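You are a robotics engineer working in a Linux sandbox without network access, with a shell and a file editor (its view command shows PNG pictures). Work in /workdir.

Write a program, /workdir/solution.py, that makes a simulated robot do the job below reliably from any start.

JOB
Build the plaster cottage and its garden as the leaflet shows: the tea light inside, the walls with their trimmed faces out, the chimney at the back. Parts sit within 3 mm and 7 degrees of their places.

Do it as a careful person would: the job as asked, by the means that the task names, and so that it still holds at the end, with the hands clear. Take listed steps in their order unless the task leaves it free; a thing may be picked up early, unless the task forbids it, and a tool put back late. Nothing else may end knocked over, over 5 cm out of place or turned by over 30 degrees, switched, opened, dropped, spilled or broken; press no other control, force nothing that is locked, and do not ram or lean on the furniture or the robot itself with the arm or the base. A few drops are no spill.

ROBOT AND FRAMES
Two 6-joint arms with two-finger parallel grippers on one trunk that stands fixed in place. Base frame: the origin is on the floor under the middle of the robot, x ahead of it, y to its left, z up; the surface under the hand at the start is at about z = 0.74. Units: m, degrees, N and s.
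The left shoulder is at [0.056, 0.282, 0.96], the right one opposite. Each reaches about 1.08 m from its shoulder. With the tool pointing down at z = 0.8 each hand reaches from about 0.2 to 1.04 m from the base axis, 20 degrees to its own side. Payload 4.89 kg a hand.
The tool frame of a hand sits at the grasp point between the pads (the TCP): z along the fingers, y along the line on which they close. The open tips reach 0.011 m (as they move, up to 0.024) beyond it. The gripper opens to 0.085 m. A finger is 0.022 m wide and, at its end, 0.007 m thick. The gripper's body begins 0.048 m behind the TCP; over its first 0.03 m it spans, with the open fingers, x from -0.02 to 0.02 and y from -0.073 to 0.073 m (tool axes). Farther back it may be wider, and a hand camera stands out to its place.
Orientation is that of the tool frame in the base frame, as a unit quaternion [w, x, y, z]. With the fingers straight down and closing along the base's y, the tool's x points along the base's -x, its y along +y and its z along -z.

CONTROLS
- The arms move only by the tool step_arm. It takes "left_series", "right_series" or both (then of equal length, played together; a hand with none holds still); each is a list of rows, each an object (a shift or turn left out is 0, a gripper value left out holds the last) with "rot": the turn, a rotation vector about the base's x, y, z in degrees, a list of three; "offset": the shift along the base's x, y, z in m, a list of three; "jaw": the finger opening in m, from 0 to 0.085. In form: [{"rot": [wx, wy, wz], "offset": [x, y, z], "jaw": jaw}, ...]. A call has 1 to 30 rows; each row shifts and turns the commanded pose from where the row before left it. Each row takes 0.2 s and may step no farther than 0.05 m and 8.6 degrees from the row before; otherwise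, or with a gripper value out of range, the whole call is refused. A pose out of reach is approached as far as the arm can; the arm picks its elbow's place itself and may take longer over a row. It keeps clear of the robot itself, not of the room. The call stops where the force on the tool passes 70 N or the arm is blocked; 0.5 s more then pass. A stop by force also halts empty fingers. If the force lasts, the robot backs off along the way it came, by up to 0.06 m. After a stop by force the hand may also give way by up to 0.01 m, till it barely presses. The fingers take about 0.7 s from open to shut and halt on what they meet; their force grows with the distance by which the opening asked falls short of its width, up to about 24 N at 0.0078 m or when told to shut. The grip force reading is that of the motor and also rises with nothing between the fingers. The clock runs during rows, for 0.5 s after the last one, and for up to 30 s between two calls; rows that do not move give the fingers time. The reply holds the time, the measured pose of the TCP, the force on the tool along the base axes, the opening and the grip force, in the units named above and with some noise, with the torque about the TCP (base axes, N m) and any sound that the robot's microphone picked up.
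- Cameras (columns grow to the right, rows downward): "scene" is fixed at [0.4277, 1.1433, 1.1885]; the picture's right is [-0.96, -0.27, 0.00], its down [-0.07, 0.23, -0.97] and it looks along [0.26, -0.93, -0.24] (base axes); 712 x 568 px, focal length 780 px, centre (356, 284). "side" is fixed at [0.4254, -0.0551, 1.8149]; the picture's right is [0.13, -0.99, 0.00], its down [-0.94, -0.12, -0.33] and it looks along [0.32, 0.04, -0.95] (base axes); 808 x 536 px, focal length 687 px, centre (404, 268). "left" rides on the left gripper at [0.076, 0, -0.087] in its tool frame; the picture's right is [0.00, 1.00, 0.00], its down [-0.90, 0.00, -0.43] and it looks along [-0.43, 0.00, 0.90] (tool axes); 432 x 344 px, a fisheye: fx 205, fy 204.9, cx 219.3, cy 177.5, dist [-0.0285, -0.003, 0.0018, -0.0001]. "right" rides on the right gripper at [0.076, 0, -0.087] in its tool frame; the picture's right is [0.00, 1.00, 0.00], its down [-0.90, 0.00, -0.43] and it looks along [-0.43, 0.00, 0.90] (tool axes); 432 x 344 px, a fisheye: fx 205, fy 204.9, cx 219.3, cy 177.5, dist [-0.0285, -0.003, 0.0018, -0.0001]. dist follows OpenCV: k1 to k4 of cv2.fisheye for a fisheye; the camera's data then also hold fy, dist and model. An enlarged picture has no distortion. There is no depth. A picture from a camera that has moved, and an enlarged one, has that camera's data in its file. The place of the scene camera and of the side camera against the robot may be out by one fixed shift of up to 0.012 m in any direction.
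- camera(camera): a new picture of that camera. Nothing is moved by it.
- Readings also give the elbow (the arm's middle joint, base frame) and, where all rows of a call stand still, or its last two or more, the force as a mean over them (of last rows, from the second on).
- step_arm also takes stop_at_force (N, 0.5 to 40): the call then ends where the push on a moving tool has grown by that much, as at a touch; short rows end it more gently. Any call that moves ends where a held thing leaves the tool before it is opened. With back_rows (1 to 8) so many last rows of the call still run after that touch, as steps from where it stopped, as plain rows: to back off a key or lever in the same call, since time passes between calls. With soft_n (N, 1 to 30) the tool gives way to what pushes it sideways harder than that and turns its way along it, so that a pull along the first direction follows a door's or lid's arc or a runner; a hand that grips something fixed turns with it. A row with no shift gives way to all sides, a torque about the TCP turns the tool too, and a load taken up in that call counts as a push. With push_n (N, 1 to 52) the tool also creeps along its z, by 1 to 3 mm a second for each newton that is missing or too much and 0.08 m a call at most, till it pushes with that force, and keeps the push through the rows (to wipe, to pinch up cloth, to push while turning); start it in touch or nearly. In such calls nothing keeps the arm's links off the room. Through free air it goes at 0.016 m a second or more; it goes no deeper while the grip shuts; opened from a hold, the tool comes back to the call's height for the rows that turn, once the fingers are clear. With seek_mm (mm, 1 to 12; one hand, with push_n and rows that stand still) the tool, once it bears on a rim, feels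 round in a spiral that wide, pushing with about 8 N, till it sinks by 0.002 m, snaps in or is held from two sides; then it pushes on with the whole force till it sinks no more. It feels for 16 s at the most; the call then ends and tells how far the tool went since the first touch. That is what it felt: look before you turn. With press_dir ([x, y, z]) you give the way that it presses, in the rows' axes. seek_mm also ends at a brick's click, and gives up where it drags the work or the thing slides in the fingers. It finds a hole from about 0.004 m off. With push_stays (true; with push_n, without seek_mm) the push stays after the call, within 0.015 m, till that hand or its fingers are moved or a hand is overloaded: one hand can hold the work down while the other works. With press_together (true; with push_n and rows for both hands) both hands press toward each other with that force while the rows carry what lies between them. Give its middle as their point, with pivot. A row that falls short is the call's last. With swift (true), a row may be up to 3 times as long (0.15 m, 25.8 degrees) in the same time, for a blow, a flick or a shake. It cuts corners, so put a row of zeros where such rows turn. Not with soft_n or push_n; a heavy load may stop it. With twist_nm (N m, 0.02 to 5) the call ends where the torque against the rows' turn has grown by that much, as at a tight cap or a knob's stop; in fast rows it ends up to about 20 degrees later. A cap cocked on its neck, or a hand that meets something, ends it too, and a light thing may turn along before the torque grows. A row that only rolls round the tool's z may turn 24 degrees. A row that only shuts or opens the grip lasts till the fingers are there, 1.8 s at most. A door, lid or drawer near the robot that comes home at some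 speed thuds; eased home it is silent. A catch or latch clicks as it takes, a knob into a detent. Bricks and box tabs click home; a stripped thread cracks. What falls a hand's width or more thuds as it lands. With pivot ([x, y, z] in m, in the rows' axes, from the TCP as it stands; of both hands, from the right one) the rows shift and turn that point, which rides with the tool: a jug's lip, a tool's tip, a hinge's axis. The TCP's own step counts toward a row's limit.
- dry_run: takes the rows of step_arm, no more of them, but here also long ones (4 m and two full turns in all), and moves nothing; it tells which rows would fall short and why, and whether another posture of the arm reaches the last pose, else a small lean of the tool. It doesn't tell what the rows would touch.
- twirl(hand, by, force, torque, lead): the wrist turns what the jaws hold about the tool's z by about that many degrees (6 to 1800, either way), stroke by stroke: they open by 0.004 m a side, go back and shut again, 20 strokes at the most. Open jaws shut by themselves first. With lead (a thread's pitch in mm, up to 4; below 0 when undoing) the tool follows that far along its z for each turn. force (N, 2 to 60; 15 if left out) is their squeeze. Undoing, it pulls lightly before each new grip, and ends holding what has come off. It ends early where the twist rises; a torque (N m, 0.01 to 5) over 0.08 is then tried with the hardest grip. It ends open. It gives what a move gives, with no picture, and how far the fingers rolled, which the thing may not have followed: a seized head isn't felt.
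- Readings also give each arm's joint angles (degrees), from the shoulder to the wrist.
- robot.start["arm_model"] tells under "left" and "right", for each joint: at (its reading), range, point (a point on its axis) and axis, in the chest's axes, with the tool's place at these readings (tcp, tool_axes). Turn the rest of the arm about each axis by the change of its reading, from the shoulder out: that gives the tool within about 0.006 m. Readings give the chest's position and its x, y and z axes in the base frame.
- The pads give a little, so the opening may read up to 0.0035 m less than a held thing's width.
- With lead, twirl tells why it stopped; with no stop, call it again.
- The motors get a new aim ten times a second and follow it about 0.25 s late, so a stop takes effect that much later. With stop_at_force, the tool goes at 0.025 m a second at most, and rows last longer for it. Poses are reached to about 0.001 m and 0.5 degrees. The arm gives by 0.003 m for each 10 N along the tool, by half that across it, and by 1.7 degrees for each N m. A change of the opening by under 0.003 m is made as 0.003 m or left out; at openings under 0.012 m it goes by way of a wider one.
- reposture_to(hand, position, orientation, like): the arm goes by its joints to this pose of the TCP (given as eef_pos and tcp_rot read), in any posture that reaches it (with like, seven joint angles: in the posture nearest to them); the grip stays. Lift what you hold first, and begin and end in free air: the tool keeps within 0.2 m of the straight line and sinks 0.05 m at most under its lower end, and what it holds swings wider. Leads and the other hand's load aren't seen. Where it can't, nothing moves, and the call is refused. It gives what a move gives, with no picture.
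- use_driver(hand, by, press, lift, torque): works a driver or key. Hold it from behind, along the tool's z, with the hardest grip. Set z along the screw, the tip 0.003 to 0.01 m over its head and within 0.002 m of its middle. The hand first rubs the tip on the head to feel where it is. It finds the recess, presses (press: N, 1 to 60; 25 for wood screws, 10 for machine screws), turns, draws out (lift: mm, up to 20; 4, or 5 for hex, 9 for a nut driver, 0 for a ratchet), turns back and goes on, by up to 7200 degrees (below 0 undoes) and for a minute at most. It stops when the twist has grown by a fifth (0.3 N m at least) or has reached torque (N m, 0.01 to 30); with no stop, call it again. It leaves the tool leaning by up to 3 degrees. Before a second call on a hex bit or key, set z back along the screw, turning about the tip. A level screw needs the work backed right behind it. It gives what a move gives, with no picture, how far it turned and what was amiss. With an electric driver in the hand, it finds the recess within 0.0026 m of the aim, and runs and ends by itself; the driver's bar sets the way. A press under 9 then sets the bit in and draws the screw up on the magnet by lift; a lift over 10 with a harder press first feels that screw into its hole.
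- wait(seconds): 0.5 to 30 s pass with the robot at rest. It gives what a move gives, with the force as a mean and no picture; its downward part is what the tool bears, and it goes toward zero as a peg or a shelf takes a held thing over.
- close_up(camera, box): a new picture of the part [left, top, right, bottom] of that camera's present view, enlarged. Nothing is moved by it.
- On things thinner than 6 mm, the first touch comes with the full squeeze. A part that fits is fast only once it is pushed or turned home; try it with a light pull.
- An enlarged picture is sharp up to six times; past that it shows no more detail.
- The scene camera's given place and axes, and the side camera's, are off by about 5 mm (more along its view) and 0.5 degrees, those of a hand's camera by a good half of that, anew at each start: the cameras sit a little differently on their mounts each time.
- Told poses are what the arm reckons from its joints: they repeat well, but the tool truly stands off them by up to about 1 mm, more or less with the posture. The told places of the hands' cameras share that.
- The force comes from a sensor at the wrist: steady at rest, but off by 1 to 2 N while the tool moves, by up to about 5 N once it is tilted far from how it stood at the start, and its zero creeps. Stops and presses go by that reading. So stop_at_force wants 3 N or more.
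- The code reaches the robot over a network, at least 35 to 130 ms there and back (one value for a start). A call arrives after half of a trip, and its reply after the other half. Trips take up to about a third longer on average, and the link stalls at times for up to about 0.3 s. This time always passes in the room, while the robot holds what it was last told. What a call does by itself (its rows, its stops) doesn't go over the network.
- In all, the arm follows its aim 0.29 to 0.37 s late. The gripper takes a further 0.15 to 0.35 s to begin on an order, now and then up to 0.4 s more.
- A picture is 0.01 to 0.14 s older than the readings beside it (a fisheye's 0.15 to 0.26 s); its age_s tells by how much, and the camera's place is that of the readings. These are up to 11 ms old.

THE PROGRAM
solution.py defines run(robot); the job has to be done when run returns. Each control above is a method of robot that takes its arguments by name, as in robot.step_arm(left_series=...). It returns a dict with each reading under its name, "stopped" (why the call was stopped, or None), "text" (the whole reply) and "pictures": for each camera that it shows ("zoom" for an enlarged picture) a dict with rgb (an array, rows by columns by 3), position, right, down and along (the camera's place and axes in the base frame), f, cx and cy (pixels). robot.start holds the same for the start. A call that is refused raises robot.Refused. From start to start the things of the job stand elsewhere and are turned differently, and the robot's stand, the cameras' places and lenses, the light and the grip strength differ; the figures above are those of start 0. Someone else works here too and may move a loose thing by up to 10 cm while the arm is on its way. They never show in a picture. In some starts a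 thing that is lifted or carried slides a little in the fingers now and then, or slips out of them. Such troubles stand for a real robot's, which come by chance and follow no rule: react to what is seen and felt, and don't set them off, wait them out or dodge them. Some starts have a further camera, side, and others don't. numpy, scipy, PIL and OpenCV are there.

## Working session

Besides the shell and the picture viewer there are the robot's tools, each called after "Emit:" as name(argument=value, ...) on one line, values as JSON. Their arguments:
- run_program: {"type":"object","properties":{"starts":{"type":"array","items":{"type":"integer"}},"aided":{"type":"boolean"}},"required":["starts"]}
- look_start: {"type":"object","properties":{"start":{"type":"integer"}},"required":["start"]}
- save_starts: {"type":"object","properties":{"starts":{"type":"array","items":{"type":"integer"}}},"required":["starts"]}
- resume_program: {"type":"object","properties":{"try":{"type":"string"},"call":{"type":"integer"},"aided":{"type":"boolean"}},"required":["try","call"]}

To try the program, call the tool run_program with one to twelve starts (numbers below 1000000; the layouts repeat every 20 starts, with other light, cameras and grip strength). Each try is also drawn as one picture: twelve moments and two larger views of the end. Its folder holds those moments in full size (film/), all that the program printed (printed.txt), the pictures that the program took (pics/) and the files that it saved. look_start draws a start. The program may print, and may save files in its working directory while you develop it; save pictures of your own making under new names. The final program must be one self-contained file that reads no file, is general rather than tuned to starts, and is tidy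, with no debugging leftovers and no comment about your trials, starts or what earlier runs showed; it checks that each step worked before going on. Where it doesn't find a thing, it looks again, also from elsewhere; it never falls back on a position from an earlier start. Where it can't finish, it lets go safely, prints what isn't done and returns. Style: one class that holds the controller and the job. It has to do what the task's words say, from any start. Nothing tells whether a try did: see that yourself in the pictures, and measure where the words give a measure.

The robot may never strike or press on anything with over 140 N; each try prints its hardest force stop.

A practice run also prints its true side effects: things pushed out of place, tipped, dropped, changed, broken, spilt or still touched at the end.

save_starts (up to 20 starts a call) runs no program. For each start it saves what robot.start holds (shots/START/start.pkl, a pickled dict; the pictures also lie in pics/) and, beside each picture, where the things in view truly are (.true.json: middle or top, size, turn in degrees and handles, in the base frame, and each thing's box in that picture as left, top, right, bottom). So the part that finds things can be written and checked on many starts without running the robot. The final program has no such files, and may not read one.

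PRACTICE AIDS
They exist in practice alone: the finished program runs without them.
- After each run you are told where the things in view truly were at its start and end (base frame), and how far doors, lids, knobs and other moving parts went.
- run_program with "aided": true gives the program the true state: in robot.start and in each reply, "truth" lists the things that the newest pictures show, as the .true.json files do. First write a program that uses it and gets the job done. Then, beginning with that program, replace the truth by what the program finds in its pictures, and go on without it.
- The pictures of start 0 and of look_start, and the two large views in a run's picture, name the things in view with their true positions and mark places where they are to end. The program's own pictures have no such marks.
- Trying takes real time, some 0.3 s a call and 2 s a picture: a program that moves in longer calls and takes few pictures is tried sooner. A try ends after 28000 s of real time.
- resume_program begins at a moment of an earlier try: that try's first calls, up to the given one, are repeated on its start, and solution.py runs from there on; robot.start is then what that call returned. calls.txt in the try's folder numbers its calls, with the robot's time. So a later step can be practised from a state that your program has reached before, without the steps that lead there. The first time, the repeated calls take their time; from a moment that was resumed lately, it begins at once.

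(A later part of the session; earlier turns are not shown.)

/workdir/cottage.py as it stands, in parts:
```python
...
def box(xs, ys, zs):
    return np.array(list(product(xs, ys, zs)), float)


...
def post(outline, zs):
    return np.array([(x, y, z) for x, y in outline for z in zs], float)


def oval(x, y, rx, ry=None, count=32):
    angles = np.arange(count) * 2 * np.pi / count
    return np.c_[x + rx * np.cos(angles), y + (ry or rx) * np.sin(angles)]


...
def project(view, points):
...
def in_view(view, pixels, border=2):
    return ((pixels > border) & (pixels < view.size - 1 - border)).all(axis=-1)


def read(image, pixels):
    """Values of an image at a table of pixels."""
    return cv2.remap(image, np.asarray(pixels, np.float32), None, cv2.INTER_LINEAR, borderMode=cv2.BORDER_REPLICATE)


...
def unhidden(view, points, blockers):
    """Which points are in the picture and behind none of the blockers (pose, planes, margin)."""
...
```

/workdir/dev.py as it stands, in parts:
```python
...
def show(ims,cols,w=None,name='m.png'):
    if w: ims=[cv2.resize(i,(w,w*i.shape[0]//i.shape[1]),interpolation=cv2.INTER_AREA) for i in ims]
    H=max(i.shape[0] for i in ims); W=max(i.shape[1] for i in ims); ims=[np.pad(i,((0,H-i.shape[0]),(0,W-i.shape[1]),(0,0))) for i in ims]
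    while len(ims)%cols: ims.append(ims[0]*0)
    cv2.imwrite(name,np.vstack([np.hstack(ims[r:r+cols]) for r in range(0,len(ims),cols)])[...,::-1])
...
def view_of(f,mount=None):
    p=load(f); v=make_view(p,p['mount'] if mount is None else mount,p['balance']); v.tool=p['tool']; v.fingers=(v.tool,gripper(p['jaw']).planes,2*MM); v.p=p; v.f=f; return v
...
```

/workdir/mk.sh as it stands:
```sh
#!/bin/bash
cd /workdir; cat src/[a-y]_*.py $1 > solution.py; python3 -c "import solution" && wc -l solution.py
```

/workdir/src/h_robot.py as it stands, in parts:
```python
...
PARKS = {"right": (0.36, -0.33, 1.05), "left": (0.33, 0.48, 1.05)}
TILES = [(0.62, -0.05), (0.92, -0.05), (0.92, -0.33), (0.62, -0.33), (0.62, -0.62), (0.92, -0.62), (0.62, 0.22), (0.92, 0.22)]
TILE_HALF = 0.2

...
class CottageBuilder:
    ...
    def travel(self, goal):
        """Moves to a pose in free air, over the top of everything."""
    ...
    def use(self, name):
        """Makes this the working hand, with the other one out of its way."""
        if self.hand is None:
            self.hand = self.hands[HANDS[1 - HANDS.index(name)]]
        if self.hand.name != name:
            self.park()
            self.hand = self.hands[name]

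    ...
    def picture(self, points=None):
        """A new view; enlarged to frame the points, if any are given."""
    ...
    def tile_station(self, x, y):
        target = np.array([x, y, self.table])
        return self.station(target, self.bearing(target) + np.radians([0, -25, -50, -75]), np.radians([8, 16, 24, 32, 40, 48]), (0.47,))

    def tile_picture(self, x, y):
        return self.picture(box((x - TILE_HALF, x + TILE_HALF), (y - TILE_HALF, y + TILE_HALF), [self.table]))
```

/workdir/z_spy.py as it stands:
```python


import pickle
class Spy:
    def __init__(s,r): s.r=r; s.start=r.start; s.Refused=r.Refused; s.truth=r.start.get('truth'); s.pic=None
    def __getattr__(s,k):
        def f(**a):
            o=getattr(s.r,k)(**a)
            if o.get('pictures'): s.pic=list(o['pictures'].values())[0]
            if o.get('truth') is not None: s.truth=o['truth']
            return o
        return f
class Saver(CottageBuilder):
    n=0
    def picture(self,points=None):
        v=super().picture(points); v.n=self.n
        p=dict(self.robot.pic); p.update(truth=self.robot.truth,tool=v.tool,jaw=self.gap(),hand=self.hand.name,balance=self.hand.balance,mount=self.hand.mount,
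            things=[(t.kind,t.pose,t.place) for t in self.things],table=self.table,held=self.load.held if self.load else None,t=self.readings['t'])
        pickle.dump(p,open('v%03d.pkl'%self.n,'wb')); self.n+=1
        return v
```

View /workdir/m.png

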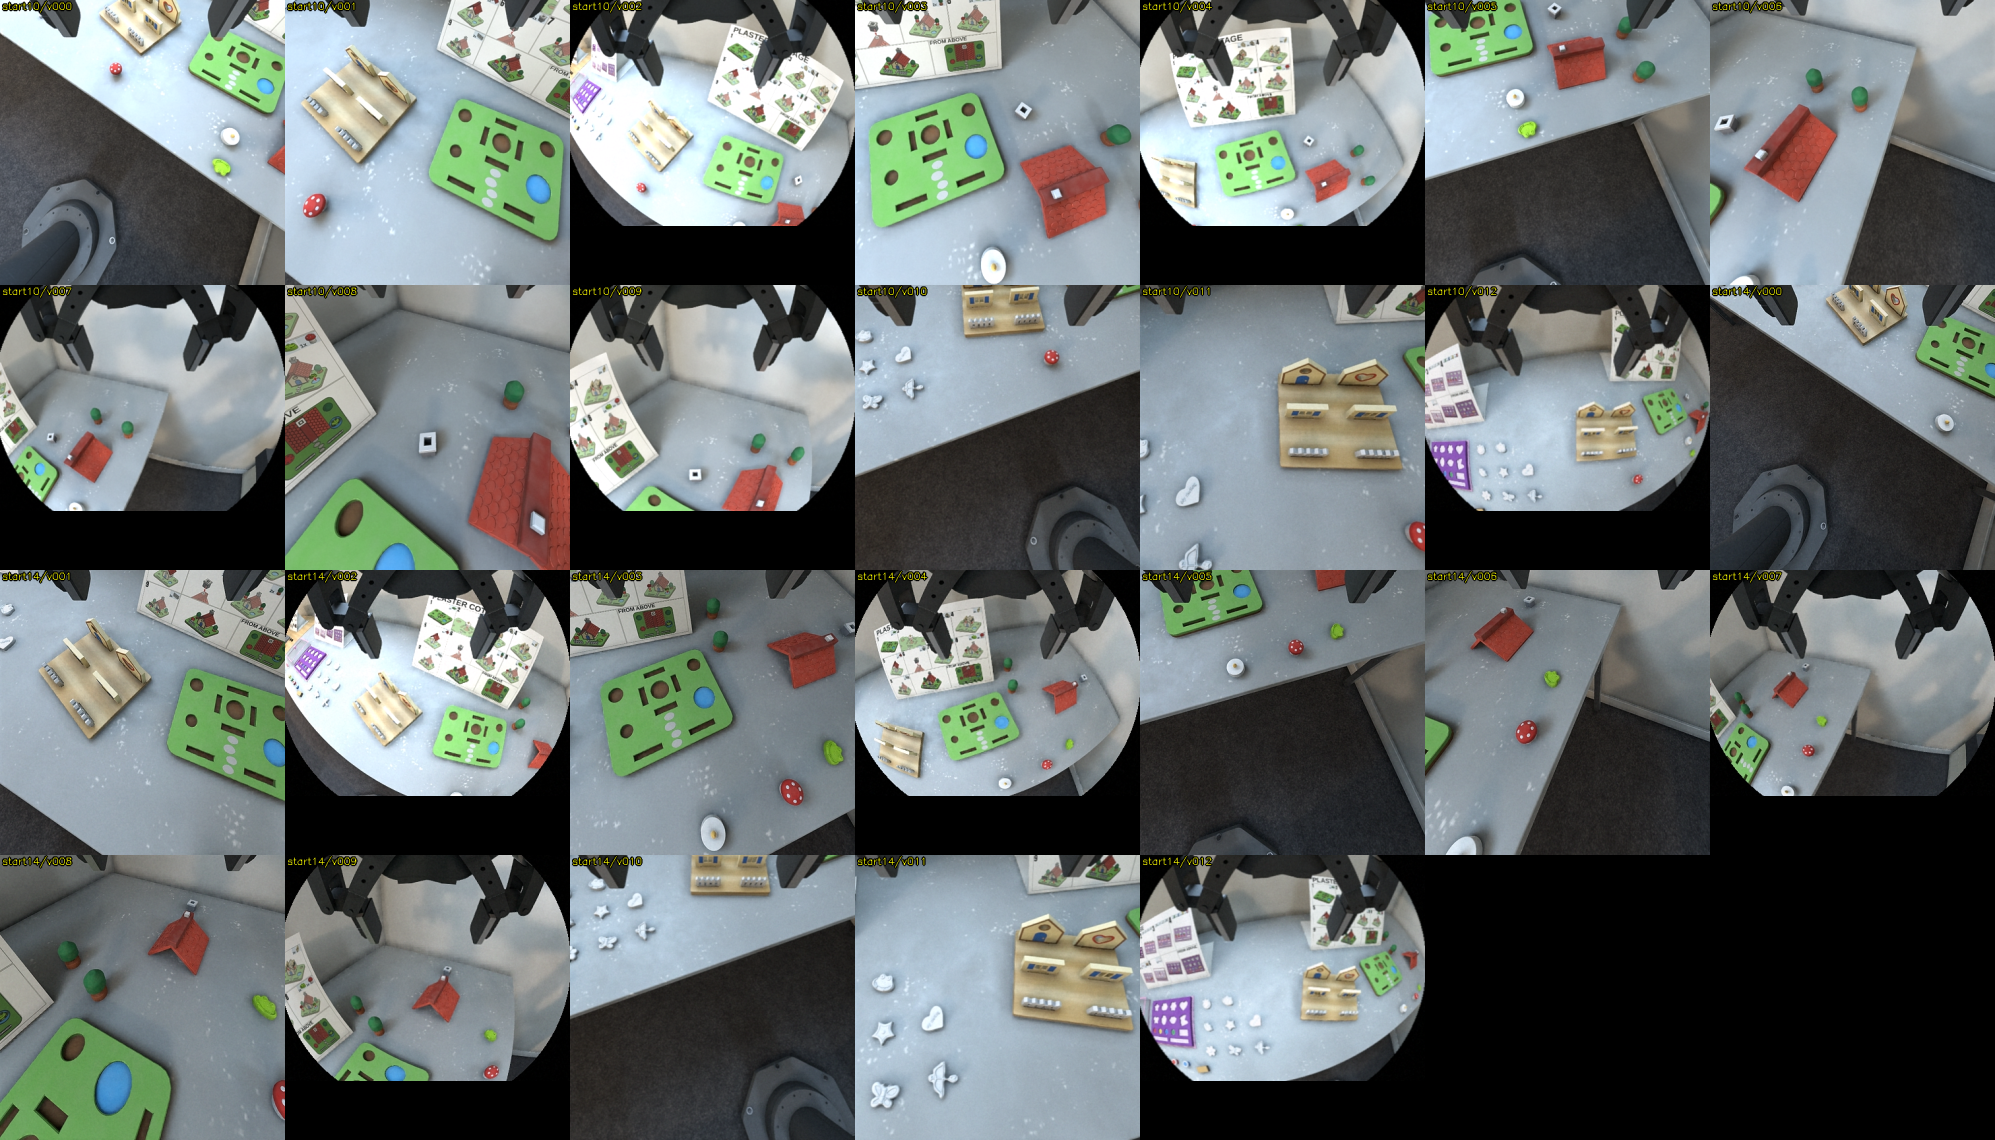

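```bash
cd /workdir && cat > t10.py <<'E'
from dev import *
ims=[]
for st,wall in ((1,-.809),(10,-.809),(12,-.759),(14,-.859)):
  for k in ('v005','v008','v004'):
    v=view_of(f'runs/008_start{st}/{k}.pkl')
    xs=np.arange(0.45,1.35,0.003); ys=np.arange(-0.4,-1.1,-0.002)
    G=np.dstack([*np.meshgrid(xs[::-1],ys,indexing='ij'),np.full((len(xs),len(ys)),0.74)]); px=project(v,G)
    im=(read(v.rgb,px)*in_view(v,px)[...,None]).clip(0,255).astype(np.uint8); c=int((-0.4-wall)/0.002); im[:20,c]=(255,0,0); im[-20:,c]=(255,0,0); ims.append(im)
show(ims,6)
E
python3 t10.py
```

```text
(no output)
```

View /workdir/m.png

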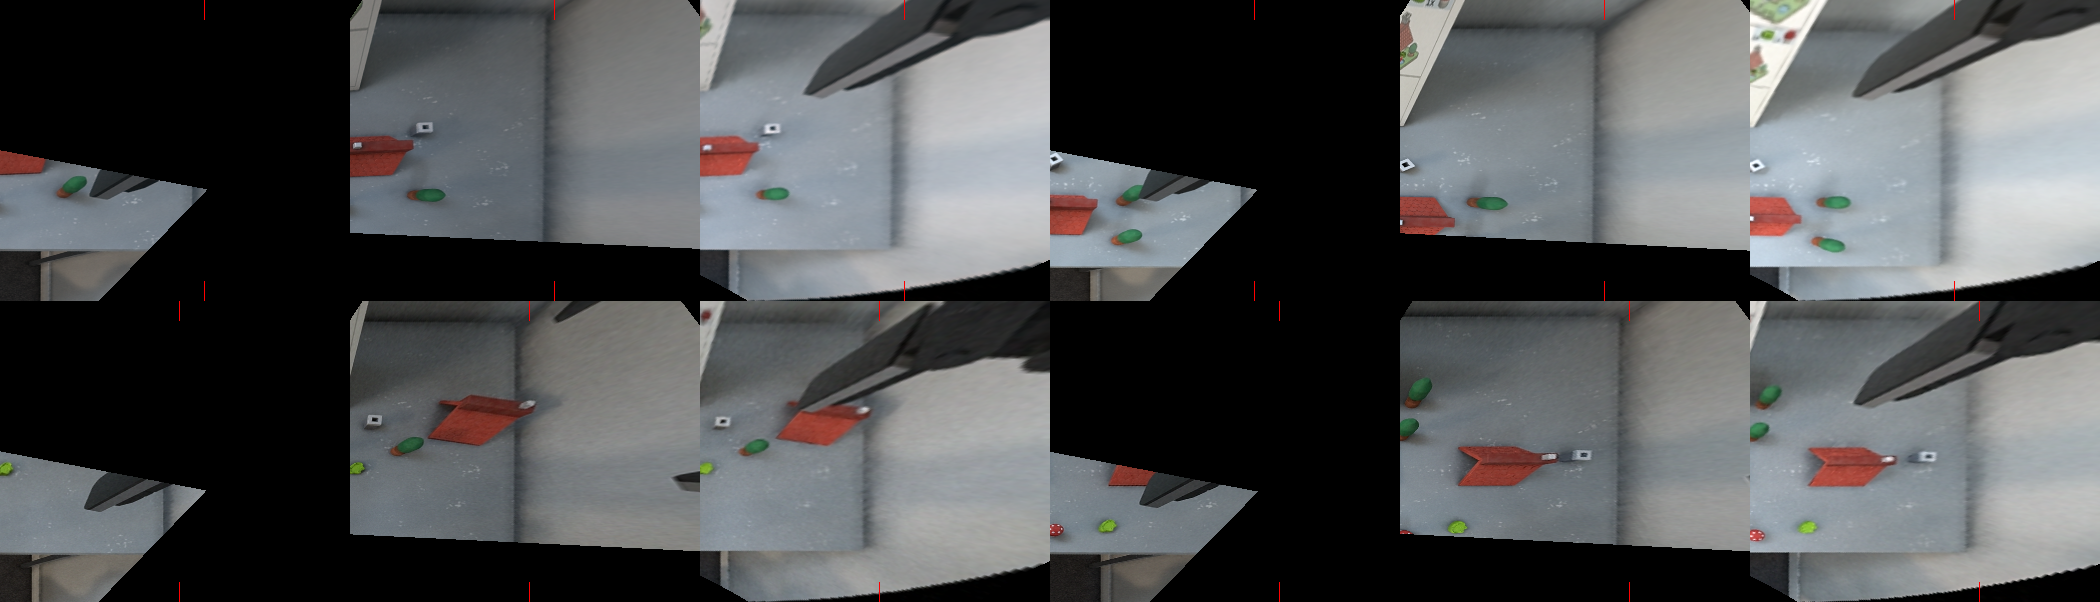

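```bash
cd /workdir && cat > src/d_find.py <<'E'


# ---------------------------------------------------------------- finding things

def table_end(view, table):
    """The y of the straight dark step where the table ends on the right, or None."""
    ys = np.arange(-0.45, -1.1, -0.003)
    points = box(np.linspace(0.66, 1.16, 40), ys, [table])
    brightness = np.log(read(view.rgb, project(view, points).reshape(40, -1, 2)).mean(axis=2) + 10)
    seen = unhidden(view, points, [view.fingers]).reshape(40, -1)
    steps = np.median((brightness[:, :-4] - brightness[:, 4:]) * (seen[:, :-4] & seen[:, 4:]), axis=0)
    return ys[steps.argmax() + 2] if steps.max() > 0.06 else None
E
python3 - <<'E'
s=open('/workdir/src/h_robot.py').read()
s=s.replace('''TILES = [(0.62, -0.05), (0.92, -0.05), (0.92, -0.33), (0.62, -0.33), (0.62, -0.62), (0.92, -0.62), (0.62, 0.22), (0.92, 0.22)]
TILE_HALF = 0.2''','''TILES = [(0.93, -0.28), (0.93, -0.5), (0.93, -0.72), (0.67, -0.72), (0.67, -0.5), (0.67, -0.28), (0.67, -0.05), (0.93, -0.05),
         (0.93, 0.18), (0.67, 0.18)]
TILE_RADIUS = 0.175''')
s=s.replace("return self.picture(box((x - TILE_HALF, x + TILE_HALF), (y - TILE_HALF, y + TILE_HALF), [self.table]))","return self.picture(post(oval(x, y, TILE_RADIUS), [self.table + 0.02]))")
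s=s.replace("np.radians([8, 16, 24, 32, 40, 48]), (0.47,))","np.radians([8, 16, 24, 32, 40, 48]), (0.45,))")
open('/workdir/src/h_robot.py','w').write(s)
E
python3 -c "
from dev import *
for st,wall in ((1,-.809),(10,-.809),(12,-.759),(14,-.859)): print([table_end(view_of(f'runs/008_start{st}/{k}.pkl'),.74)-wall for k in ('v004','v008','v009')])"
cat > z_survey.py <<'E'
def run(robot):
    b=Saver(Spy(robot))
    for k,(x,y) in enumerate(TILES):
        b.use('left' if y>0.1 else 'right')
        y=max(y,b.wall+0.13)
        T=b.tile_station(x,y)
        if T is None: print('no station',x,y); continue
        b.travel(T); b.tile_picture(x,y)
        if k in(0,7):
            v=b.picture()
            if k==0:
                e=table_end(v,b.table); print('end',e)
                if e: b.wall=e-0.01
E
./mk.sh "z_spy.py z_survey.py"
```

```text
[np.float64(0.028999999999999804), np.float64(0.0229999999999998), np.float64(0.02599999999999969)]
[np.float64(0.028999999999999804), np.float64(0.02599999999999969), np.float64(0.028999999999999804)]
[np.float64(0.0359999999999997), np.float64(0.03299999999999981), np.float64(0.03299999999999981)]
[np.float64(0.02799999999999958), np.float64(0.02499999999999969), np.float64(0.02799999999999958)]
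906 solution.py
```

Emit:
run_program(starts=[20,21,22,23,25,26,30,31,32,33,34,37], aided=true)

```text
start 20: the program ran to its end; ended at 28 s after 24 calls; force stops 0; side effects: none; picture: runs/009_start20/film.png
truly, at the start (base frame, m): garden base middle [0.825, -0.091, 0.748], turned -87.0 degrees; door gable middle [0.822, 0.287, 0.797], turned -61.0 degrees; heart gable middle [0.875, 0.188, 0.797], turned -61.0 degrees; window wall middle [0.765, 0.256, 0.776], turned -61.0 degrees; picket fence middle [0.708, 0.224, 0.768], turned -61.0 degrees; window wall middle [0.818, 0.157, 0.776], turned -61.0 degrees; picket fence middle [0.761, 0.126, 0.768], turned -61.0 degrees; cottage roof middle [0.745, -0.31, 0.78], turned -84.0 degrees; chimney middle [0.971, -0.479, 0.754], turned 64.0 degrees; battery tea light middle [0.667, 0.021, 0.758], turned -141.0 degrees; garden tree middle [0.65, -0.17, 0.772], turned 34.0 degrees; garden tree middle [0.671, -0.455, 0.772], turned -132.0 degrees; toadstool middle [0.626, -0.246, 0.758], turned -36.0 degrees; pond frog middle [0.652, -0.059, 0.746], turned 97.0 degrees; panel rack middle [0.792, 0.206, 0.748], turned -61.0 degrees; gift bow cast middle [0.727, 0.471, 0.746], turned -75.0 degrees
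truly, at the end (base frame, m): garden base middle [0.825, -0.091, 0.748], turned -87.0 degrees; door gable middle [0.822, 0.287, 0.797], turned -61.0 degrees; heart gable middle [0.875, 0.188, 0.797], turned -61.0 degrees; window wall middle [0.765, 0.256, 0.776], turned -61.0 degrees; picket fence middle [0.708, 0.224, 0.768], turned -61.0 degrees; window wall middle [0.818, 0.157, 0.776], turned -61.0 degrees; picket fence middle [0.761, 0.126, 0.768], turned -61.0 degrees; cottage roof middle [0.745, -0.31, 0.78], turned -84.0 degrees; chimney middle [0.971, -0.479, 0.754], turned 64.0 degrees; battery tea light middle [0.667, 0.021, 0.758], turned -141.0 degrees; garden tree middle [0.65, -0.17, 0.772], turned 34.0 degrees; garden tree middle [0.671, -0.455, 0.772], turned -132.0 degrees; toadstool middle [0.626, -0.246, 0.758], turned -36.0 degrees; pond frog middle [0.652, -0.059, 0.746], turned 97.0 degrees; panel rack middle [0.792, 0.206, 0.748], turned -61.0 degrees; gift bow cast middle [0.727, 0.471, 0.746], turned -75.0 degrees
end -0.6780000000000002

start 21: the program ran to its end; ended at 30 s after 24 calls; force stops 0; side effects: none; picture: runs/009_start21/film.png
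truly, at the start (base frame, m): garden base middle [0.868, -0.186, 0.748], turned 96.0 degrees; door gable middle [0.892, 0.119, 0.797], turned -95.0 degrees; heart gable middle [0.882, 0.007, 0.797], turned -95.0 degrees; window wall middle [0.827, 0.124, 0.776], turned -95.0 degrees; picket fence middle [0.762, 0.13, 0.768], turned -95.0 degrees; window wall middle [0.817, 0.013, 0.776], turned -95.0 degrees; picket fence middle [0.752, 0.019, 0.768], turned -95.0 degrees; cottage roof middle [0.876, -0.421, 0.78], turned 4.0 degrees; chimney middle [0.946, -0.525, 0.754], turned -87.0 degrees; battery tea light middle [0.712, -0.134, 0.758], turned -131.0 degrees; garden tree middle [0.734, -0.359, 0.772], turned -173.0 degrees; garden tree middle [0.763, -0.523, 0.772], turned 166.0 degrees; toadstool middle [0.682, -0.063, 0.758], turned -173.0 degrees; pond frog middle [0.725, -0.292, 0.746], turned 75.0 degrees; panel rack middle [0.822, 0.069, 0.748], turned -95.0 degrees; gift bow cast middle [0.727, 0.371, 0.746], turned -75.0 degrees
truly, at the end (base frame, m): garden base middle [0.868, -0.186, 0.748], turned 96.0 degrees; door gable middle [0.892, 0.119, 0.797], turned -95.0 degrees; heart gable middle [0.882, 0.007, 0.797], turned -95.0 degrees; window wall middle [0.827, 0.124, 0.776], turned -95.0 degrees; picket fence middle [0.762, 0.13, 0.768], turned -95.0 degrees; window wall middle [0.817, 0.013, 0.776], turned -95.0 degrees; picket fence middle [0.752, 0.019, 0.768], turned -95.0 degrees; cottage roof middle [0.876, -0.421, 0.78], turned 4.0 degrees; chimney middle [0.946, -0.525, 0.754], turned -87.0 degrees; battery tea light middle [0.712, -0.134, 0.758], turned -131.0 degrees; garden tree middle [0.734, -0.359, 0.772], turned -173.0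 degrees; garden tree middle [0.763, -0.523, 0.772], turned 166.0 degrees; toadstool middle [0.682, -0.063, 0.758], turned -173.0 degrees; pond frog middle [0.725, -0.292, 0.746], turned 75.0 degrees; gift bow cast middle [0.727, 0.371, 0.746], turned -75.0 degrees; panel rack middle [0.822, 0.069, 0.748], turned -95.0 degrees
end -0.7770000000000004

start 22: the program ran to its end; ended at 29 s after 24 calls; force stops 0; side effects: none; picture: runs/009_start22/film.png
truly, at the start (base frame, m): garden base middle [0.756, -0.179, 0.748], turned -76.0 degrees; door gable middle [0.722, 0.157, 0.797], turned -80.0 degrees; heart gable middle [0.741, 0.047, 0.797], turned -80.0 degrees; window wall middle [0.658, 0.146, 0.776], turned -80.0 degrees; picket fence middle [0.594, 0.134, 0.768], turned -80.0 degrees; window wall middle [0.677, 0.036, 0.776], turned -80.0 degrees; picket fence middle [0.613, 0.024, 0.768], turned -80.0 degrees; cottage roof middle [0.687, -0.58, 0.78], turned 108.0 degrees; chimney middle [0.82, -0.483, 0.754], turned 11.0 degrees; battery tea light middle [0.595, -0.108, 0.758], turned -57.0 degrees; garden tree middle [0.886, -0.52, 0.772], turned 88.0 degrees; garden tree middle [0.939, -0.514, 0.772], turned 77.0 degrees; toadstool middle [0.893, -0.449, 0.758], turned -104.0 degrees; pond frog middle [0.598, -0.22, 0.746], turned -32.0 degrees; panel rack middle [0.668, 0.091, 0.748], turned -80.0 degrees; gift bow cast middle [0.677, 0.371, 0.746], turned -75.0 degrees
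truly, at the end (base frame, m): garden base middle [0.756, -0.179, 0.748], turned -76.0 degrees; door gable middle [0.722, 0.157, 0.797], turned -80.0 degrees; heart gable middle [0.741, 0.047, 0.797], turned -80.0 degrees; window wall middle [0.658, 0.146, 0.776], turned -80.0 degrees; picket fence middle [0.594, 0.134, 0.768], turned -80.0 degrees; window wall middle [0.677, 0.036, 0.776], turned -80.0 degrees; picket fence middle [0.613, 0.024, 0.768], turned -80.0 degrees; cottage roof middle [0.687, -0.58, 0.78], turned 108.0 degrees; chimney middle [0.82, -0.483, 0.754], turned 11.0 degrees; battery tea light middle [0.595, -0.108, 0.758], turned -57.0 degrees; garden tree middle [0.886, -0.52, 0.772], turned 88.0 degrees; garden tree middle [0.939, -0.514, 0.772], turned 77.0 degrees; toadstool middle [0.893, -0.449, 0.758], turned -104.0 degrees; pond frog middle [0.598, -0.22, 0.746], turned -32.0 degrees; panel rack middle [0.668, 0.091, 0.748], turned -80.0 degrees; gift bow cast middle [0.677, 0.371, 0.746], turned -75.0 degrees
end -0.7740000000000002

start 23: the program ran to its end; ended at 30 s after 24 calls; force stops 0; side effects: none; picture: runs/009_start23/film.png
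truly, at the start (base frame, m): garden base middle [0.764, -0.179, 0.748], turned 89.0 degrees; door gable middle [0.74, 0.182, 0.797], turned -108.0 degrees; heart gable middle [0.706, 0.075, 0.797], turned -108.0 degrees; window wall middle [0.678, 0.202, 0.776], turned -108.0 degrees; picket fence middle [0.616, 0.222, 0.768], turned -108.0 degrees; window wall middle [0.644, 0.096, 0.776], turned -108.0 degrees; picket fence middle [0.582, 0.116, 0.768], turned -108.0 degrees; cottage roof middle [0.778, -0.434, 0.78], turned -62.0 degrees; chimney middle [0.947, -0.576, 0.754], turned 87.0 degrees; battery tea light middle [0.584, -0.174, 0.758], turned 173.0 degrees; garden tree middle [0.584, -0.436, 0.772], turned -5.0 degrees; garden tree middle [0.658, -0.544, 0.772], turned 121.0 degrees; toadstool middle [0.54, -0.38, 0.758], turned -143.0 degrees; pond frog middle [0.626, -0.043, 0.746], turned 62.0 degrees; panel rack middle [0.661, 0.149, 0.748], turned -108.0 degrees; gift bow cast middle [0.627, 0.421, 0.746], turned -75.0 degrees
truly, at the end (base frame, m): garden base middle [0.764, -0.179, 0.748], turned 89.0 degrees; door gable middle [0.74, 0.182, 0.797], turned -108.0 degrees; heart gable middle [0.706, 0.075, 0.797], turned -108.0 degrees; window wall middle [0.678, 0.202, 0.776], turned -108.0 degrees; picket fence middle [0.616, 0.222, 0.768], turned -108.0 degrees; window wall middle [0.644, 0.096, 0.776], turned -108.0 degrees; picket fence middle [0.582, 0.116, 0.768], turned -108.0 degrees; cottage roof middle [0.778, -0.434, 0.78], turned -62.0 degrees; chimney middle [0.947, -0.576, 0.754], turned 87.0 degrees; battery tea light middle [0.584, -0.174, 0.758], turned 173.0 degrees; garden tree middle [0.584, -0.436, 0.772], turned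 -5.0 degrees; garden tree middle [0.658, -0.544, 0.772], turned 121.0 degrees; toadstool middle [0.54, -0.38, 0.758], turned -143.0 degrees; pond frog middle [0.626, -0.043, 0.746], turned 62.0 degrees; panel rack middle [0.661, 0.149, 0.748], turned -108.0 degrees; gift bow cast middle [0.627, 0.421, 0.746], turned -75.0 degrees
end -0.7350000000000003

start 25: the program ran to its end; ended at 31 s after 24 calls; force stops 0; side effects: none; picture: runs/009_start25/film.png
truly, at the start (base frame, m): garden base middle [0.875, -0.189, 0.748], turned -93.0 degrees; door gable middle [0.826, 0.136, 0.797], turned -84.0 degrees; heart gable middle [0.837, 0.025, 0.797], turned -84.0 degrees; window wall middle [0.761, 0.129, 0.776], turned -84.0 degrees; picket fence middle [0.696, 0.123, 0.768], turned -84.0 degrees; window wall middle [0.773, 0.018, 0.776], turned -84.0 degrees; picket fence middle [0.708, 0.011, 0.768], turned -84.0 degrees; cottage roof middle [0.829, -0.416, 0.78], turned 35.0 degrees; chimney middle [1.014, -0.517, 0.754], turned -43.0 degrees; battery tea light middle [0.735, -0.226, 0.758], turned -119.0 degrees; garden tree middle [0.863, -0.618, 0.772], turned -65.0 degrees; garden tree middle [0.613, -0.345, 0.772], turned -149.0 degrees; toadstool middle [0.676, -0.366, 0.758], turned -84.0 degrees; pond frog middle [0.646, -0.453, 0.746], turned 68.0 degrees; panel rack middle [0.767, 0.074, 0.748], turned -84.0 degrees; gift bow cast middle [0.727, 0.371, 0.746], turned -75.0 degrees
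truly, at the end (base frame, m): garden base middle [0.875, -0.189, 0.748], turned -93.0 degrees; door gable middle [0.826, 0.136, 0.797], turned -84.0 degrees; heart gable middle [0.837, 0.025, 0.797], turned -84.0 degrees; window wall middle [0.761, 0.129, 0.776], turned -84.0 degrees; picket fence middle [0.696, 0.123, 0.768], turned -84.0 degrees; window wall middle [0.773, 0.018, 0.776], turned -84.0 degrees; picket fence middle [0.708, 0.011, 0.768], turned -84.0 degrees; cottage roof middle [0.829, -0.416, 0.78], turned 35.0 degrees; chimney middle [1.014, -0.517, 0.754], turned -43.0 degrees; battery tea light middle [0.735, -0.226, 0.758], turned -119.0 degrees; garden tree middle [0.863, -0.618, 0.772], turned -65.0 degrees; garden tree middle [0.613, -0.345, 0.772], turned -149.0 degrees; toadstool middle [0.676, -0.366, 0.758], turned -84.0 degrees; pond frog middle [0.646, -0.453, 0.746], turned 68.0 degrees; panel rack middle [0.767, 0.074, 0.748], turned -84.0 degrees; gift bow cast middle [0.727, 0.371, 0.746], turned -75.0 degrees
end -0.7710000000000004

start 26: the program ran to its end; ended at 28 s after 24 calls; force stops 0; side effects: none; picture: runs/009_start26/film.png
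truly, at the start (base frame, m): garden base middle [0.725, -0.013, 0.748], turned -2.0 degrees; door gable middle [0.86, 0.31, 0.797], turned -96.0 degrees; heart gable middle [0.848, 0.199, 0.797], turned -96.0 degrees; window wall middle [0.795, 0.317, 0.776], turned -96.0 degrees; picket fence middle [0.73, 0.324, 0.768], turned -96.0 degrees; window wall middle [0.783, 0.206, 0.776], turned -96.0 degrees; picket fence middle [0.718, 0.213, 0.768], turned -96.0 degrees; cottage roof middle [0.717, -0.272, 0.78], turned -132.0 degrees; chimney middle [0.805, -0.154, 0.754], turned 63.0 degrees; battery tea light middle [0.564, 0.094, 0.758], turned 42.0 degrees; garden tree middle [0.536, -0.331, 0.772], turned 139.0 degrees; garden tree middle [0.592, -0.482, 0.772], turned 83.0 degrees; toadstool middle [0.608, 0.19, 0.758], turned -73.0 degrees; pond frog middle [0.574, -0.154, 0.746], turned 106.0 degrees; gift heart cast middle [0.711, 0.523, 0.746], turned -50.0 degrees; gift bow cast middle [0.627, 0.521, 0.746], turned -75.0 degrees
truly, at the end (base frame, m): garden base middle [0.725, -0.013, 0.748], turned -2.0 degrees; door gable middle [0.86, 0.31, 0.797], turned -96.0 degrees; heart gable middle [0.848, 0.199, 0.797], turned -96.0 degrees; window wall middle [0.795, 0.317, 0.776], turned -96.0 degrees; picket fence middle [0.73, 0.324, 0.768], turned -96.0 degrees; window wall middle [0.783, 0.206, 0.776], turned -96.0 degrees; picket fence middle [0.718, 0.213, 0.768], turned -96.0 degrees; cottage roof middle [0.717, -0.272, 0.78], turned -132.0 degrees; chimney middle [0.805, -0.154, 0.754], turned 63.0 degrees; battery tea light middle [0.564, 0.094, 0.758], turned 42.0 degrees; garden tree middle [0.536, -0.331, 0.772], turned 139.0 degrees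; garden tree middle [0.592, -0.482, 0.772], turned 83.0 degrees; toadstool middle [0.608, 0.19, 0.758], turned -73.0 degrees; pond frog middle [0.574, -0.154, 0.746], turned 106.0 degrees; panel rack middle [0.789, 0.262, 0.748], turned -96.0 degrees
end -0.6270000000000002

start 30: the program ran to its end; ended at 31 s after 24 calls; force stops 0; side effects: none; picture: runs/009_start30/film.png
truly, at the start (base frame, m): garden base middle [0.834, -0.211, 0.748], turned -90.0 degrees; door gable middle [0.9, 0.147, 0.797], turned -104.0 degrees; heart gable middle [0.873, 0.038, 0.797], turned -104.0 degrees; window wall middle [0.837, 0.163, 0.776], turned -104.0 degrees; picket fence middle [0.774, 0.178, 0.768], turned -104.0 degrees; window wall middle [0.81, 0.054, 0.776], turned -104.0 degrees; picket fence middle [0.747, 0.07, 0.768], turned -104.0 degrees; cottage roof middle [0.7, -0.41, 0.78], turned -2.0 degrees; chimney middle [0.844, -0.403, 0.754], turned -58.0 degrees; battery tea light middle [0.649, -0.261, 0.758], turned 170.0 degrees; garden tree middle [0.741, -0.544, 0.772], turned -69.0 degrees; garden tree middle [0.625, -0.535, 0.772], turned -122.0 degrees; toadstool middle [0.638, 0.058, 0.758], turned 94.0 degrees; pond frog middle [0.581, -0.271, 0.746], turned 95.0 degrees; gift bow cast middle [0.677, 0.371, 0.746], turned -75.0 degrees; panel rack middle [0.823, 0.108, 0.748], turned -104.0 degrees
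truly, at the end (base frame, m): garden base middle [0.834, -0.211, 0.748], turned -90.0 degrees; door gable middle [0.9, 0.147, 0.797], turned -104.0 degrees; heart gable middle [0.873, 0.038, 0.797], turned -104.0 degrees; window wall middle [0.837, 0.163, 0.776], turned -104.0 degrees; picket fence middle [0.774, 0.178, 0.768], turned -104.0 degrees; window wall middle [0.81, 0.054, 0.776], turned -104.0 degrees; picket fence middle [0.747, 0.07, 0.768], turned -104.0 degrees; cottage roof middle [0.7, -0.41, 0.78], turned -2.0 degrees; chimney middle [0.844, -0.403, 0.754], turned -58.0 degrees; battery tea light middle [0.649, -0.261, 0.758], turned 170.0 degrees; garden tree middle [0.741, -0.544, 0.772], turned -69.0 degrees; garden tree middle [0.625, -0.535, 0.772], turned -122.0 degrees; toadstool middle [0.638, 0.058, 0.758], turned 94.0 degrees; pond frog middle [0.581, -0.271, 0.746], turned 95.0 degrees; gift bow cast middle [0.677, 0.371, 0.746], turned -75.0 degrees; panel rack middle [0.823, 0.108, 0.748], turned -104.0 degrees
end -0.7770000000000004

start 31: the program ran to its end; ended at 28 s after 24 calls; force stops 0; side effects: none; picture: runs/009_start31/film.png
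truly, at the start (base frame, m): garden base middle [0.82, -0.218, 0.748], turned -86.0 degrees; door gable middle [0.876, 0.063, 0.797], turned -121.0 degrees; heart gable middle [0.818, -0.033, 0.797], turned -121.0 degrees; window wall middle [0.82, 0.097, 0.776], turned -121.0 degrees; picket fence middle [0.765, 0.13, 0.768], turned -121.0 degrees; window wall middle [0.762, 0.001, 0.776], turned -121.0 degrees; picket fence middle [0.706, 0.035, 0.768], turned -121.0 degrees; cottage roof middle [0.767, -0.477, 0.78], turned -22.0 degrees; chimney middle [0.72, -0.647, 0.754], turned -120.0 degrees; battery tea light middle [0.683, -0.226, 0.758], turned 104.0 degrees; garden tree middle [0.911, -0.675, 0.772], turned -177.0 degrees; garden tree middle [0.598, -0.61, 0.772], turned -60.0 degrees; toadstool middle [0.619, 0.099, 0.758], turned 100.0 degrees; pond frog middle [0.602, -0.19, 0.746], turned -174.0 degrees; gift bow cast middle [0.677, 0.321, 0.746], turned -75.0 degrees; panel rack middle [0.791, 0.049, 0.748], turned -121.0 degrees
truly, at the end (base frame, m): garden base middle [0.82, -0.218, 0.748], turned -86.0 degrees; door gable middle [0.876, 0.063, 0.797], turned -121.0 degrees; heart gable middle [0.818, -0.033, 0.797], turned -121.0 degrees; window wall middle [0.82, 0.097, 0.776], turned -121.0 degrees; picket fence middle [0.765, 0.13, 0.768], turned -121.0 degrees; window wall middle [0.762, 0.001, 0.776], turned -121.0 degrees; picket fence middle [0.706, 0.035, 0.768], turned -121.0 degrees; cottage roof middle [0.767, -0.477, 0.78], turned -22.0 degrees; chimney middle [0.72, -0.647, 0.754], turned -120.0 degrees; battery tea light middle [0.683, -0.226, 0.758], turned 104.0 degrees; garden tree middle [0.911, -0.675, 0.772],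 turned -177.0 degrees; garden tree middle [0.598, -0.61, 0.772], turned -60.0 degrees; toadstool middle [0.619, 0.099, 0.758], turned 100.0 degrees; pond frog middle [0.602, -0.19, 0.746], turned -174.0 degrees; gift bow cast middle [0.677, 0.321, 0.746], turned -75.0 degrees; gift heart cast middle [0.761, 0.323, 0.746], turned -50.0 degrees
end -0.8340000000000003

start 32: the program ran to its end; ended at 28 s after 24 calls; force stops 0; side effects: none; picture: runs/009_start32/film.png
truly, at the start (base frame, m): garden base middle [0.825, -0.122, 0.748], turned -89.0 degrees; door gable middle [0.843, 0.224, 0.797], turned -70.0 degrees; heart gable middle [0.881, 0.118, 0.797], turned -70.0 degrees; window wall middle [0.782, 0.202, 0.776], turned -70.0 degrees; picket fence middle [0.721, 0.18, 0.768], turned -70.0 degrees; window wall middle [0.82, 0.097, 0.776], turned -70.0 degrees; picket fence middle [0.758, 0.075, 0.768], turned -70.0 degrees; cottage roof middle [0.986, -0.615, 0.78], turned 168.0 degrees; chimney middle [0.978, -0.432, 0.754], turned 175.0 degrees; battery tea light middle [0.671, -0.156, 0.758], turned 124.0 degrees; garden tree middle [0.88, -0.303, 0.772], turned -10.0 degrees; garden tree middle [0.901, -0.489, 0.772], turned -160.0 degrees; toadstool middle [0.956, -0.009, 0.758], turned 135.0 degrees; pond frog middle [0.848, -0.405, 0.746], turned 142.0 degrees; gift bow cast middle [0.727, 0.421, 0.746], turned -75.0 degrees; panel rack middle [0.801, 0.149, 0.748], turned -70.0 degrees
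truly, at the end (base frame, m): garden base middle [0.825, -0.122, 0.748], turned -89.0 degrees; door gable middle [0.843, 0.224, 0.797], turned -70.0 degrees; heart gable middle [0.881, 0.118, 0.797], turned -70.0 degrees; window wall middle [0.782, 0.202, 0.776], turned -70.0 degrees; picket fence middle [0.721, 0.18, 0.768], turned -70.0 degrees; window wall middle [0.82, 0.097, 0.776], turned -70.0 degrees; picket fence middle [0.758, 0.075, 0.768], turned -70.0 degrees; cottage roof middle [0.986, -0.615, 0.78], turned 168.0 degrees; chimney middle [0.978, -0.432, 0.754], turned 175.0 degrees; battery tea light middle [0.671, -0.156, 0.758], turned 124.0 degrees; garden tree middle [0.88, -0.303, 0.772], turned -10.0 degrees; garden tree middle [0.901, -0.489, 0.772], turned -160.0 degrees; toadstool middle [0.956, -0.009, 0.758], turned 135.0 degrees; pond frog middle [0.848, -0.405, 0.746], turned 142.0 degrees; panel rack middle [0.801, 0.149, 0.748], turned -70.0 degrees; gift bow cast middle [0.727, 0.421, 0.746], turned -75.0 degrees
end -0.7230000000000003

start 33: the program ran to its end; ended at 28 s after 24 calls; force stops 0; side effects: none; picture: runs/009_start33/film.png
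truly, at the start (base frame, m): garden base middle [0.788, -0.072, 0.748], turned 118.0 degrees; door gable middle [0.733, 0.312, 0.797], turned -72.0 degrees; heart gable middle [0.768, 0.206, 0.797], turned -72.0 degrees; window wall middle [0.672, 0.292, 0.776], turned -72.0 degrees; picket fence middle [0.61, 0.272, 0.768], turned -72.0 degrees; window wall middle [0.707, 0.185, 0.776], turned -72.0 degrees; picket fence middle [0.645, 0.165, 0.768], turned -72.0 degrees; cottage roof middle [0.952, -0.312, 0.78], turned -160.0 degrees; chimney middle [0.778, -0.362, 0.754], turned -14.0 degrees; battery tea light middle [0.609, 0.011, 0.758], turned -51.0 degrees; garden tree middle [0.611, -0.272, 0.772], turned 170.0 degrees; garden tree middle [0.632, -0.349, 0.772], turned -79.0 degrees; toadstool middle [0.586, -0.17, 0.758], turned 50.0 degrees; pond frog middle [0.78, -0.256, 0.746], turned 63.0 degrees; panel rack middle [0.689, 0.239, 0.748], turned -72.0 degrees
truly, at the end (base frame, m): garden base middle [0.788, -0.072, 0.748], turned 118.0 degrees; door gable middle [0.733, 0.312, 0.797], turned -72.0 degrees; heart gable middle [0.768, 0.206, 0.797], turned -72.0 degrees; window wall middle [0.672, 0.292, 0.776], turned -72.0 degrees; picket fence middle [0.61, 0.272, 0.768], turned -72.0 degrees; window wall middle [0.707, 0.185, 0.776], turned -72.0 degrees; picket fence middle [0.645, 0.165, 0.768], turned -72.0 degrees; cottage roof middle [0.952, -0.312, 0.78], turned -160.0 degrees; chimney middle [0.778, -0.362, 0.754], turned -14.0 degrees; battery tea light middle [0.609, 0.011, 0.758], turned -51.0 degrees; garden tree middle [0.611, -0.272, 0.772], turned 170.0 degrees; garden tree middle [0.632, -0.349, 0.772], turned -79.0 degrees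; toadstool middle [0.586, -0.17, 0.758], turned 50.0 degrees; pond frog middle [0.78, -0.256, 0.746], turned 63.0 degrees; panel rack middle [0.689, 0.239, 0.748], turned -72.0 degrees
end -0.6270000000000002

start 34: the program ran to its end; ended at 30 s after 24 calls; force stops 0; side effects: none; picture: runs/009_start34/film.png
truly, at the start (base frame, m): garden base middle [0.856, -0.244, 0.748], turned -86.0 degrees; door gable middle [0.914, 0.096, 0.797], turned -110.0 degrees; heart gable middle [0.875, -0.009, 0.797], turned -110.0 degrees; window wall middle [0.853, 0.119, 0.776], turned -110.0 degrees; picket fence middle [0.792, 0.141, 0.768], turned -110.0 degrees; window wall middle [0.814, 0.014, 0.776], turned -110.0 degrees; picket fence middle [0.753, 0.036, 0.768], turned -110.0 degrees; cottage roof middle [0.854, -0.567, 0.78], turned -180.0 degrees; chimney middle [0.877, -0.722, 0.754], turned -4.0 degrees; battery tea light middle [0.651, -0.266, 0.758], turned 174.0 degrees; garden tree middle [0.943, -0.399, 0.772], turned 79.0 degrees; garden tree middle [1.039, -0.421, 0.772], turned -152.0 degrees; toadstool middle [0.655, -0.4, 0.758], turned 93.0 degrees; pond frog middle [0.674, -0.51, 0.746], turned 148.0 degrees; panel rack middle [0.834, 0.066, 0.748], turned -110.0 degrees; gift bow cast middle [0.727, 0.321, 0.746], turned -75.0 degrees
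truly, at the end (base frame, m): garden base middle [0.856, -0.244, 0.748], turned -86.0 degrees; door gable middle [0.914, 0.096, 0.797], turned -110.0 degrees; heart gable middle [0.875, -0.009, 0.797], turned -110.0 degrees; window wall middle [0.853, 0.119, 0.776], turned -110.0 degrees; picket fence middle [0.792, 0.141, 0.768], turned -110.0 degrees; window wall middle [0.814, 0.014, 0.776], turned -110.0 degrees; picket fence middle [0.753, 0.036, 0.768], turned -110.0 degrees; cottage roof middle [0.854, -0.567, 0.78], turned -180.0 degrees; chimney middle [0.877, -0.722, 0.754], turned -4.0 degrees; battery tea light middle [0.651, -0.266, 0.758], turned 174.0 degrees; garden tree middle [0.943, -0.399, 0.772], turned 79.0 degrees; garden tree middle [1.039, -0.421, 0.772], turned -152.0 degrees; toadstool middle [0.655, -0.4, 0.758], turned 93.0 degrees; pond frog middle [0.674, -0.51, 0.746], turned 148.0 degrees; gift bow cast middle [0.727, 0.321, 0.746], turned -75.0 degrees; gift heart cast middle [0.811, 0.323, 0.746], turned -50.0 degrees
end -0.8160000000000003

start 37: the program ran to its end; ended at 29 s after 24 calls; force stops 0; side effects: none; picture: runs/009_start37/film.png
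truly, at the start (base frame, m): garden base middle [0.692, -0.237, 0.748], turned -84.0 degrees; door gable middle [0.652, 0.177, 0.797], turned -77.0 degrees; heart gable middle [0.677, 0.068, 0.797], turned -77.0 degrees; window wall middle [0.589, 0.163, 0.776], turned -77.0 degrees; picket fence middle [0.525, 0.149, 0.768], turned -77.0 degrees; window wall middle [0.613, 0.054, 0.776], turned -77.0 degrees; picket fence middle [0.55, 0.039, 0.768], turned -77.0 degrees; cottage roof middle [0.563, -0.642, 0.78], turned 95.0 degrees; chimney middle [0.812, -0.428, 0.754], turned -158.0 degrees; battery tea light middle [0.541, -0.162, 0.758], turned -104.0 degrees; garden tree middle [0.742, -0.449, 0.772], turned 39.0 degrees; garden tree middle [0.671, -0.577, 0.772], turned 15.0 degrees; toadstool middle [0.528, -0.293, 0.758], turned 159.0 degrees; pond frog middle [0.644, -0.455, 0.746], turned -170.0 degrees; panel rack middle [0.601, 0.108, 0.748], turned -77.0 degrees; gift bow cast middle [0.577, 0.371, 0.746], turned -75.0 degrees
truly, at the end (base frame, m): garden base middle [0.692, -0.237, 0.748], turned -84.0 degrees; door gable middle [0.652, 0.177, 0.797], turned -77.0 degrees; heart gable middle [0.677, 0.068, 0.797], turned -77.0 degrees; window wall middle [0.589, 0.163, 0.776], turned -77.0 degrees; picket fence middle [0.525, 0.149, 0.768], turned -77.0 degrees; window wall middle [0.613, 0.054, 0.776], turned -77.0 degrees; picket fence middle [0.55, 0.039, 0.768], turned -77.0 degrees; cottage roof middle [0.563, -0.642, 0.78], turned 95.0 degrees; chimney middle [0.812, -0.428, 0.754], turned -158.0 degrees; battery tea light middle [0.541, -0.162, 0.758], turned -104.0 degrees; garden tree middle [0.742, -0.449, 0.772], turned 39.0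 degrees; garden tree middle [0.671, -0.577, 0.772], turned 15.0 degrees; toadstool middle [0.528, -0.293, 0.758], turned 159.0 degrees; pond frog middle [0.644, -0.455, 0.746], turned -170.0 degrees; panel rack middle [0.601, 0.108, 0.748], turned -77.0 degrees; gift heart cast middle [0.661, 0.374, 0.746], turned -50.0 degrees
end -0.7650000000000003
```

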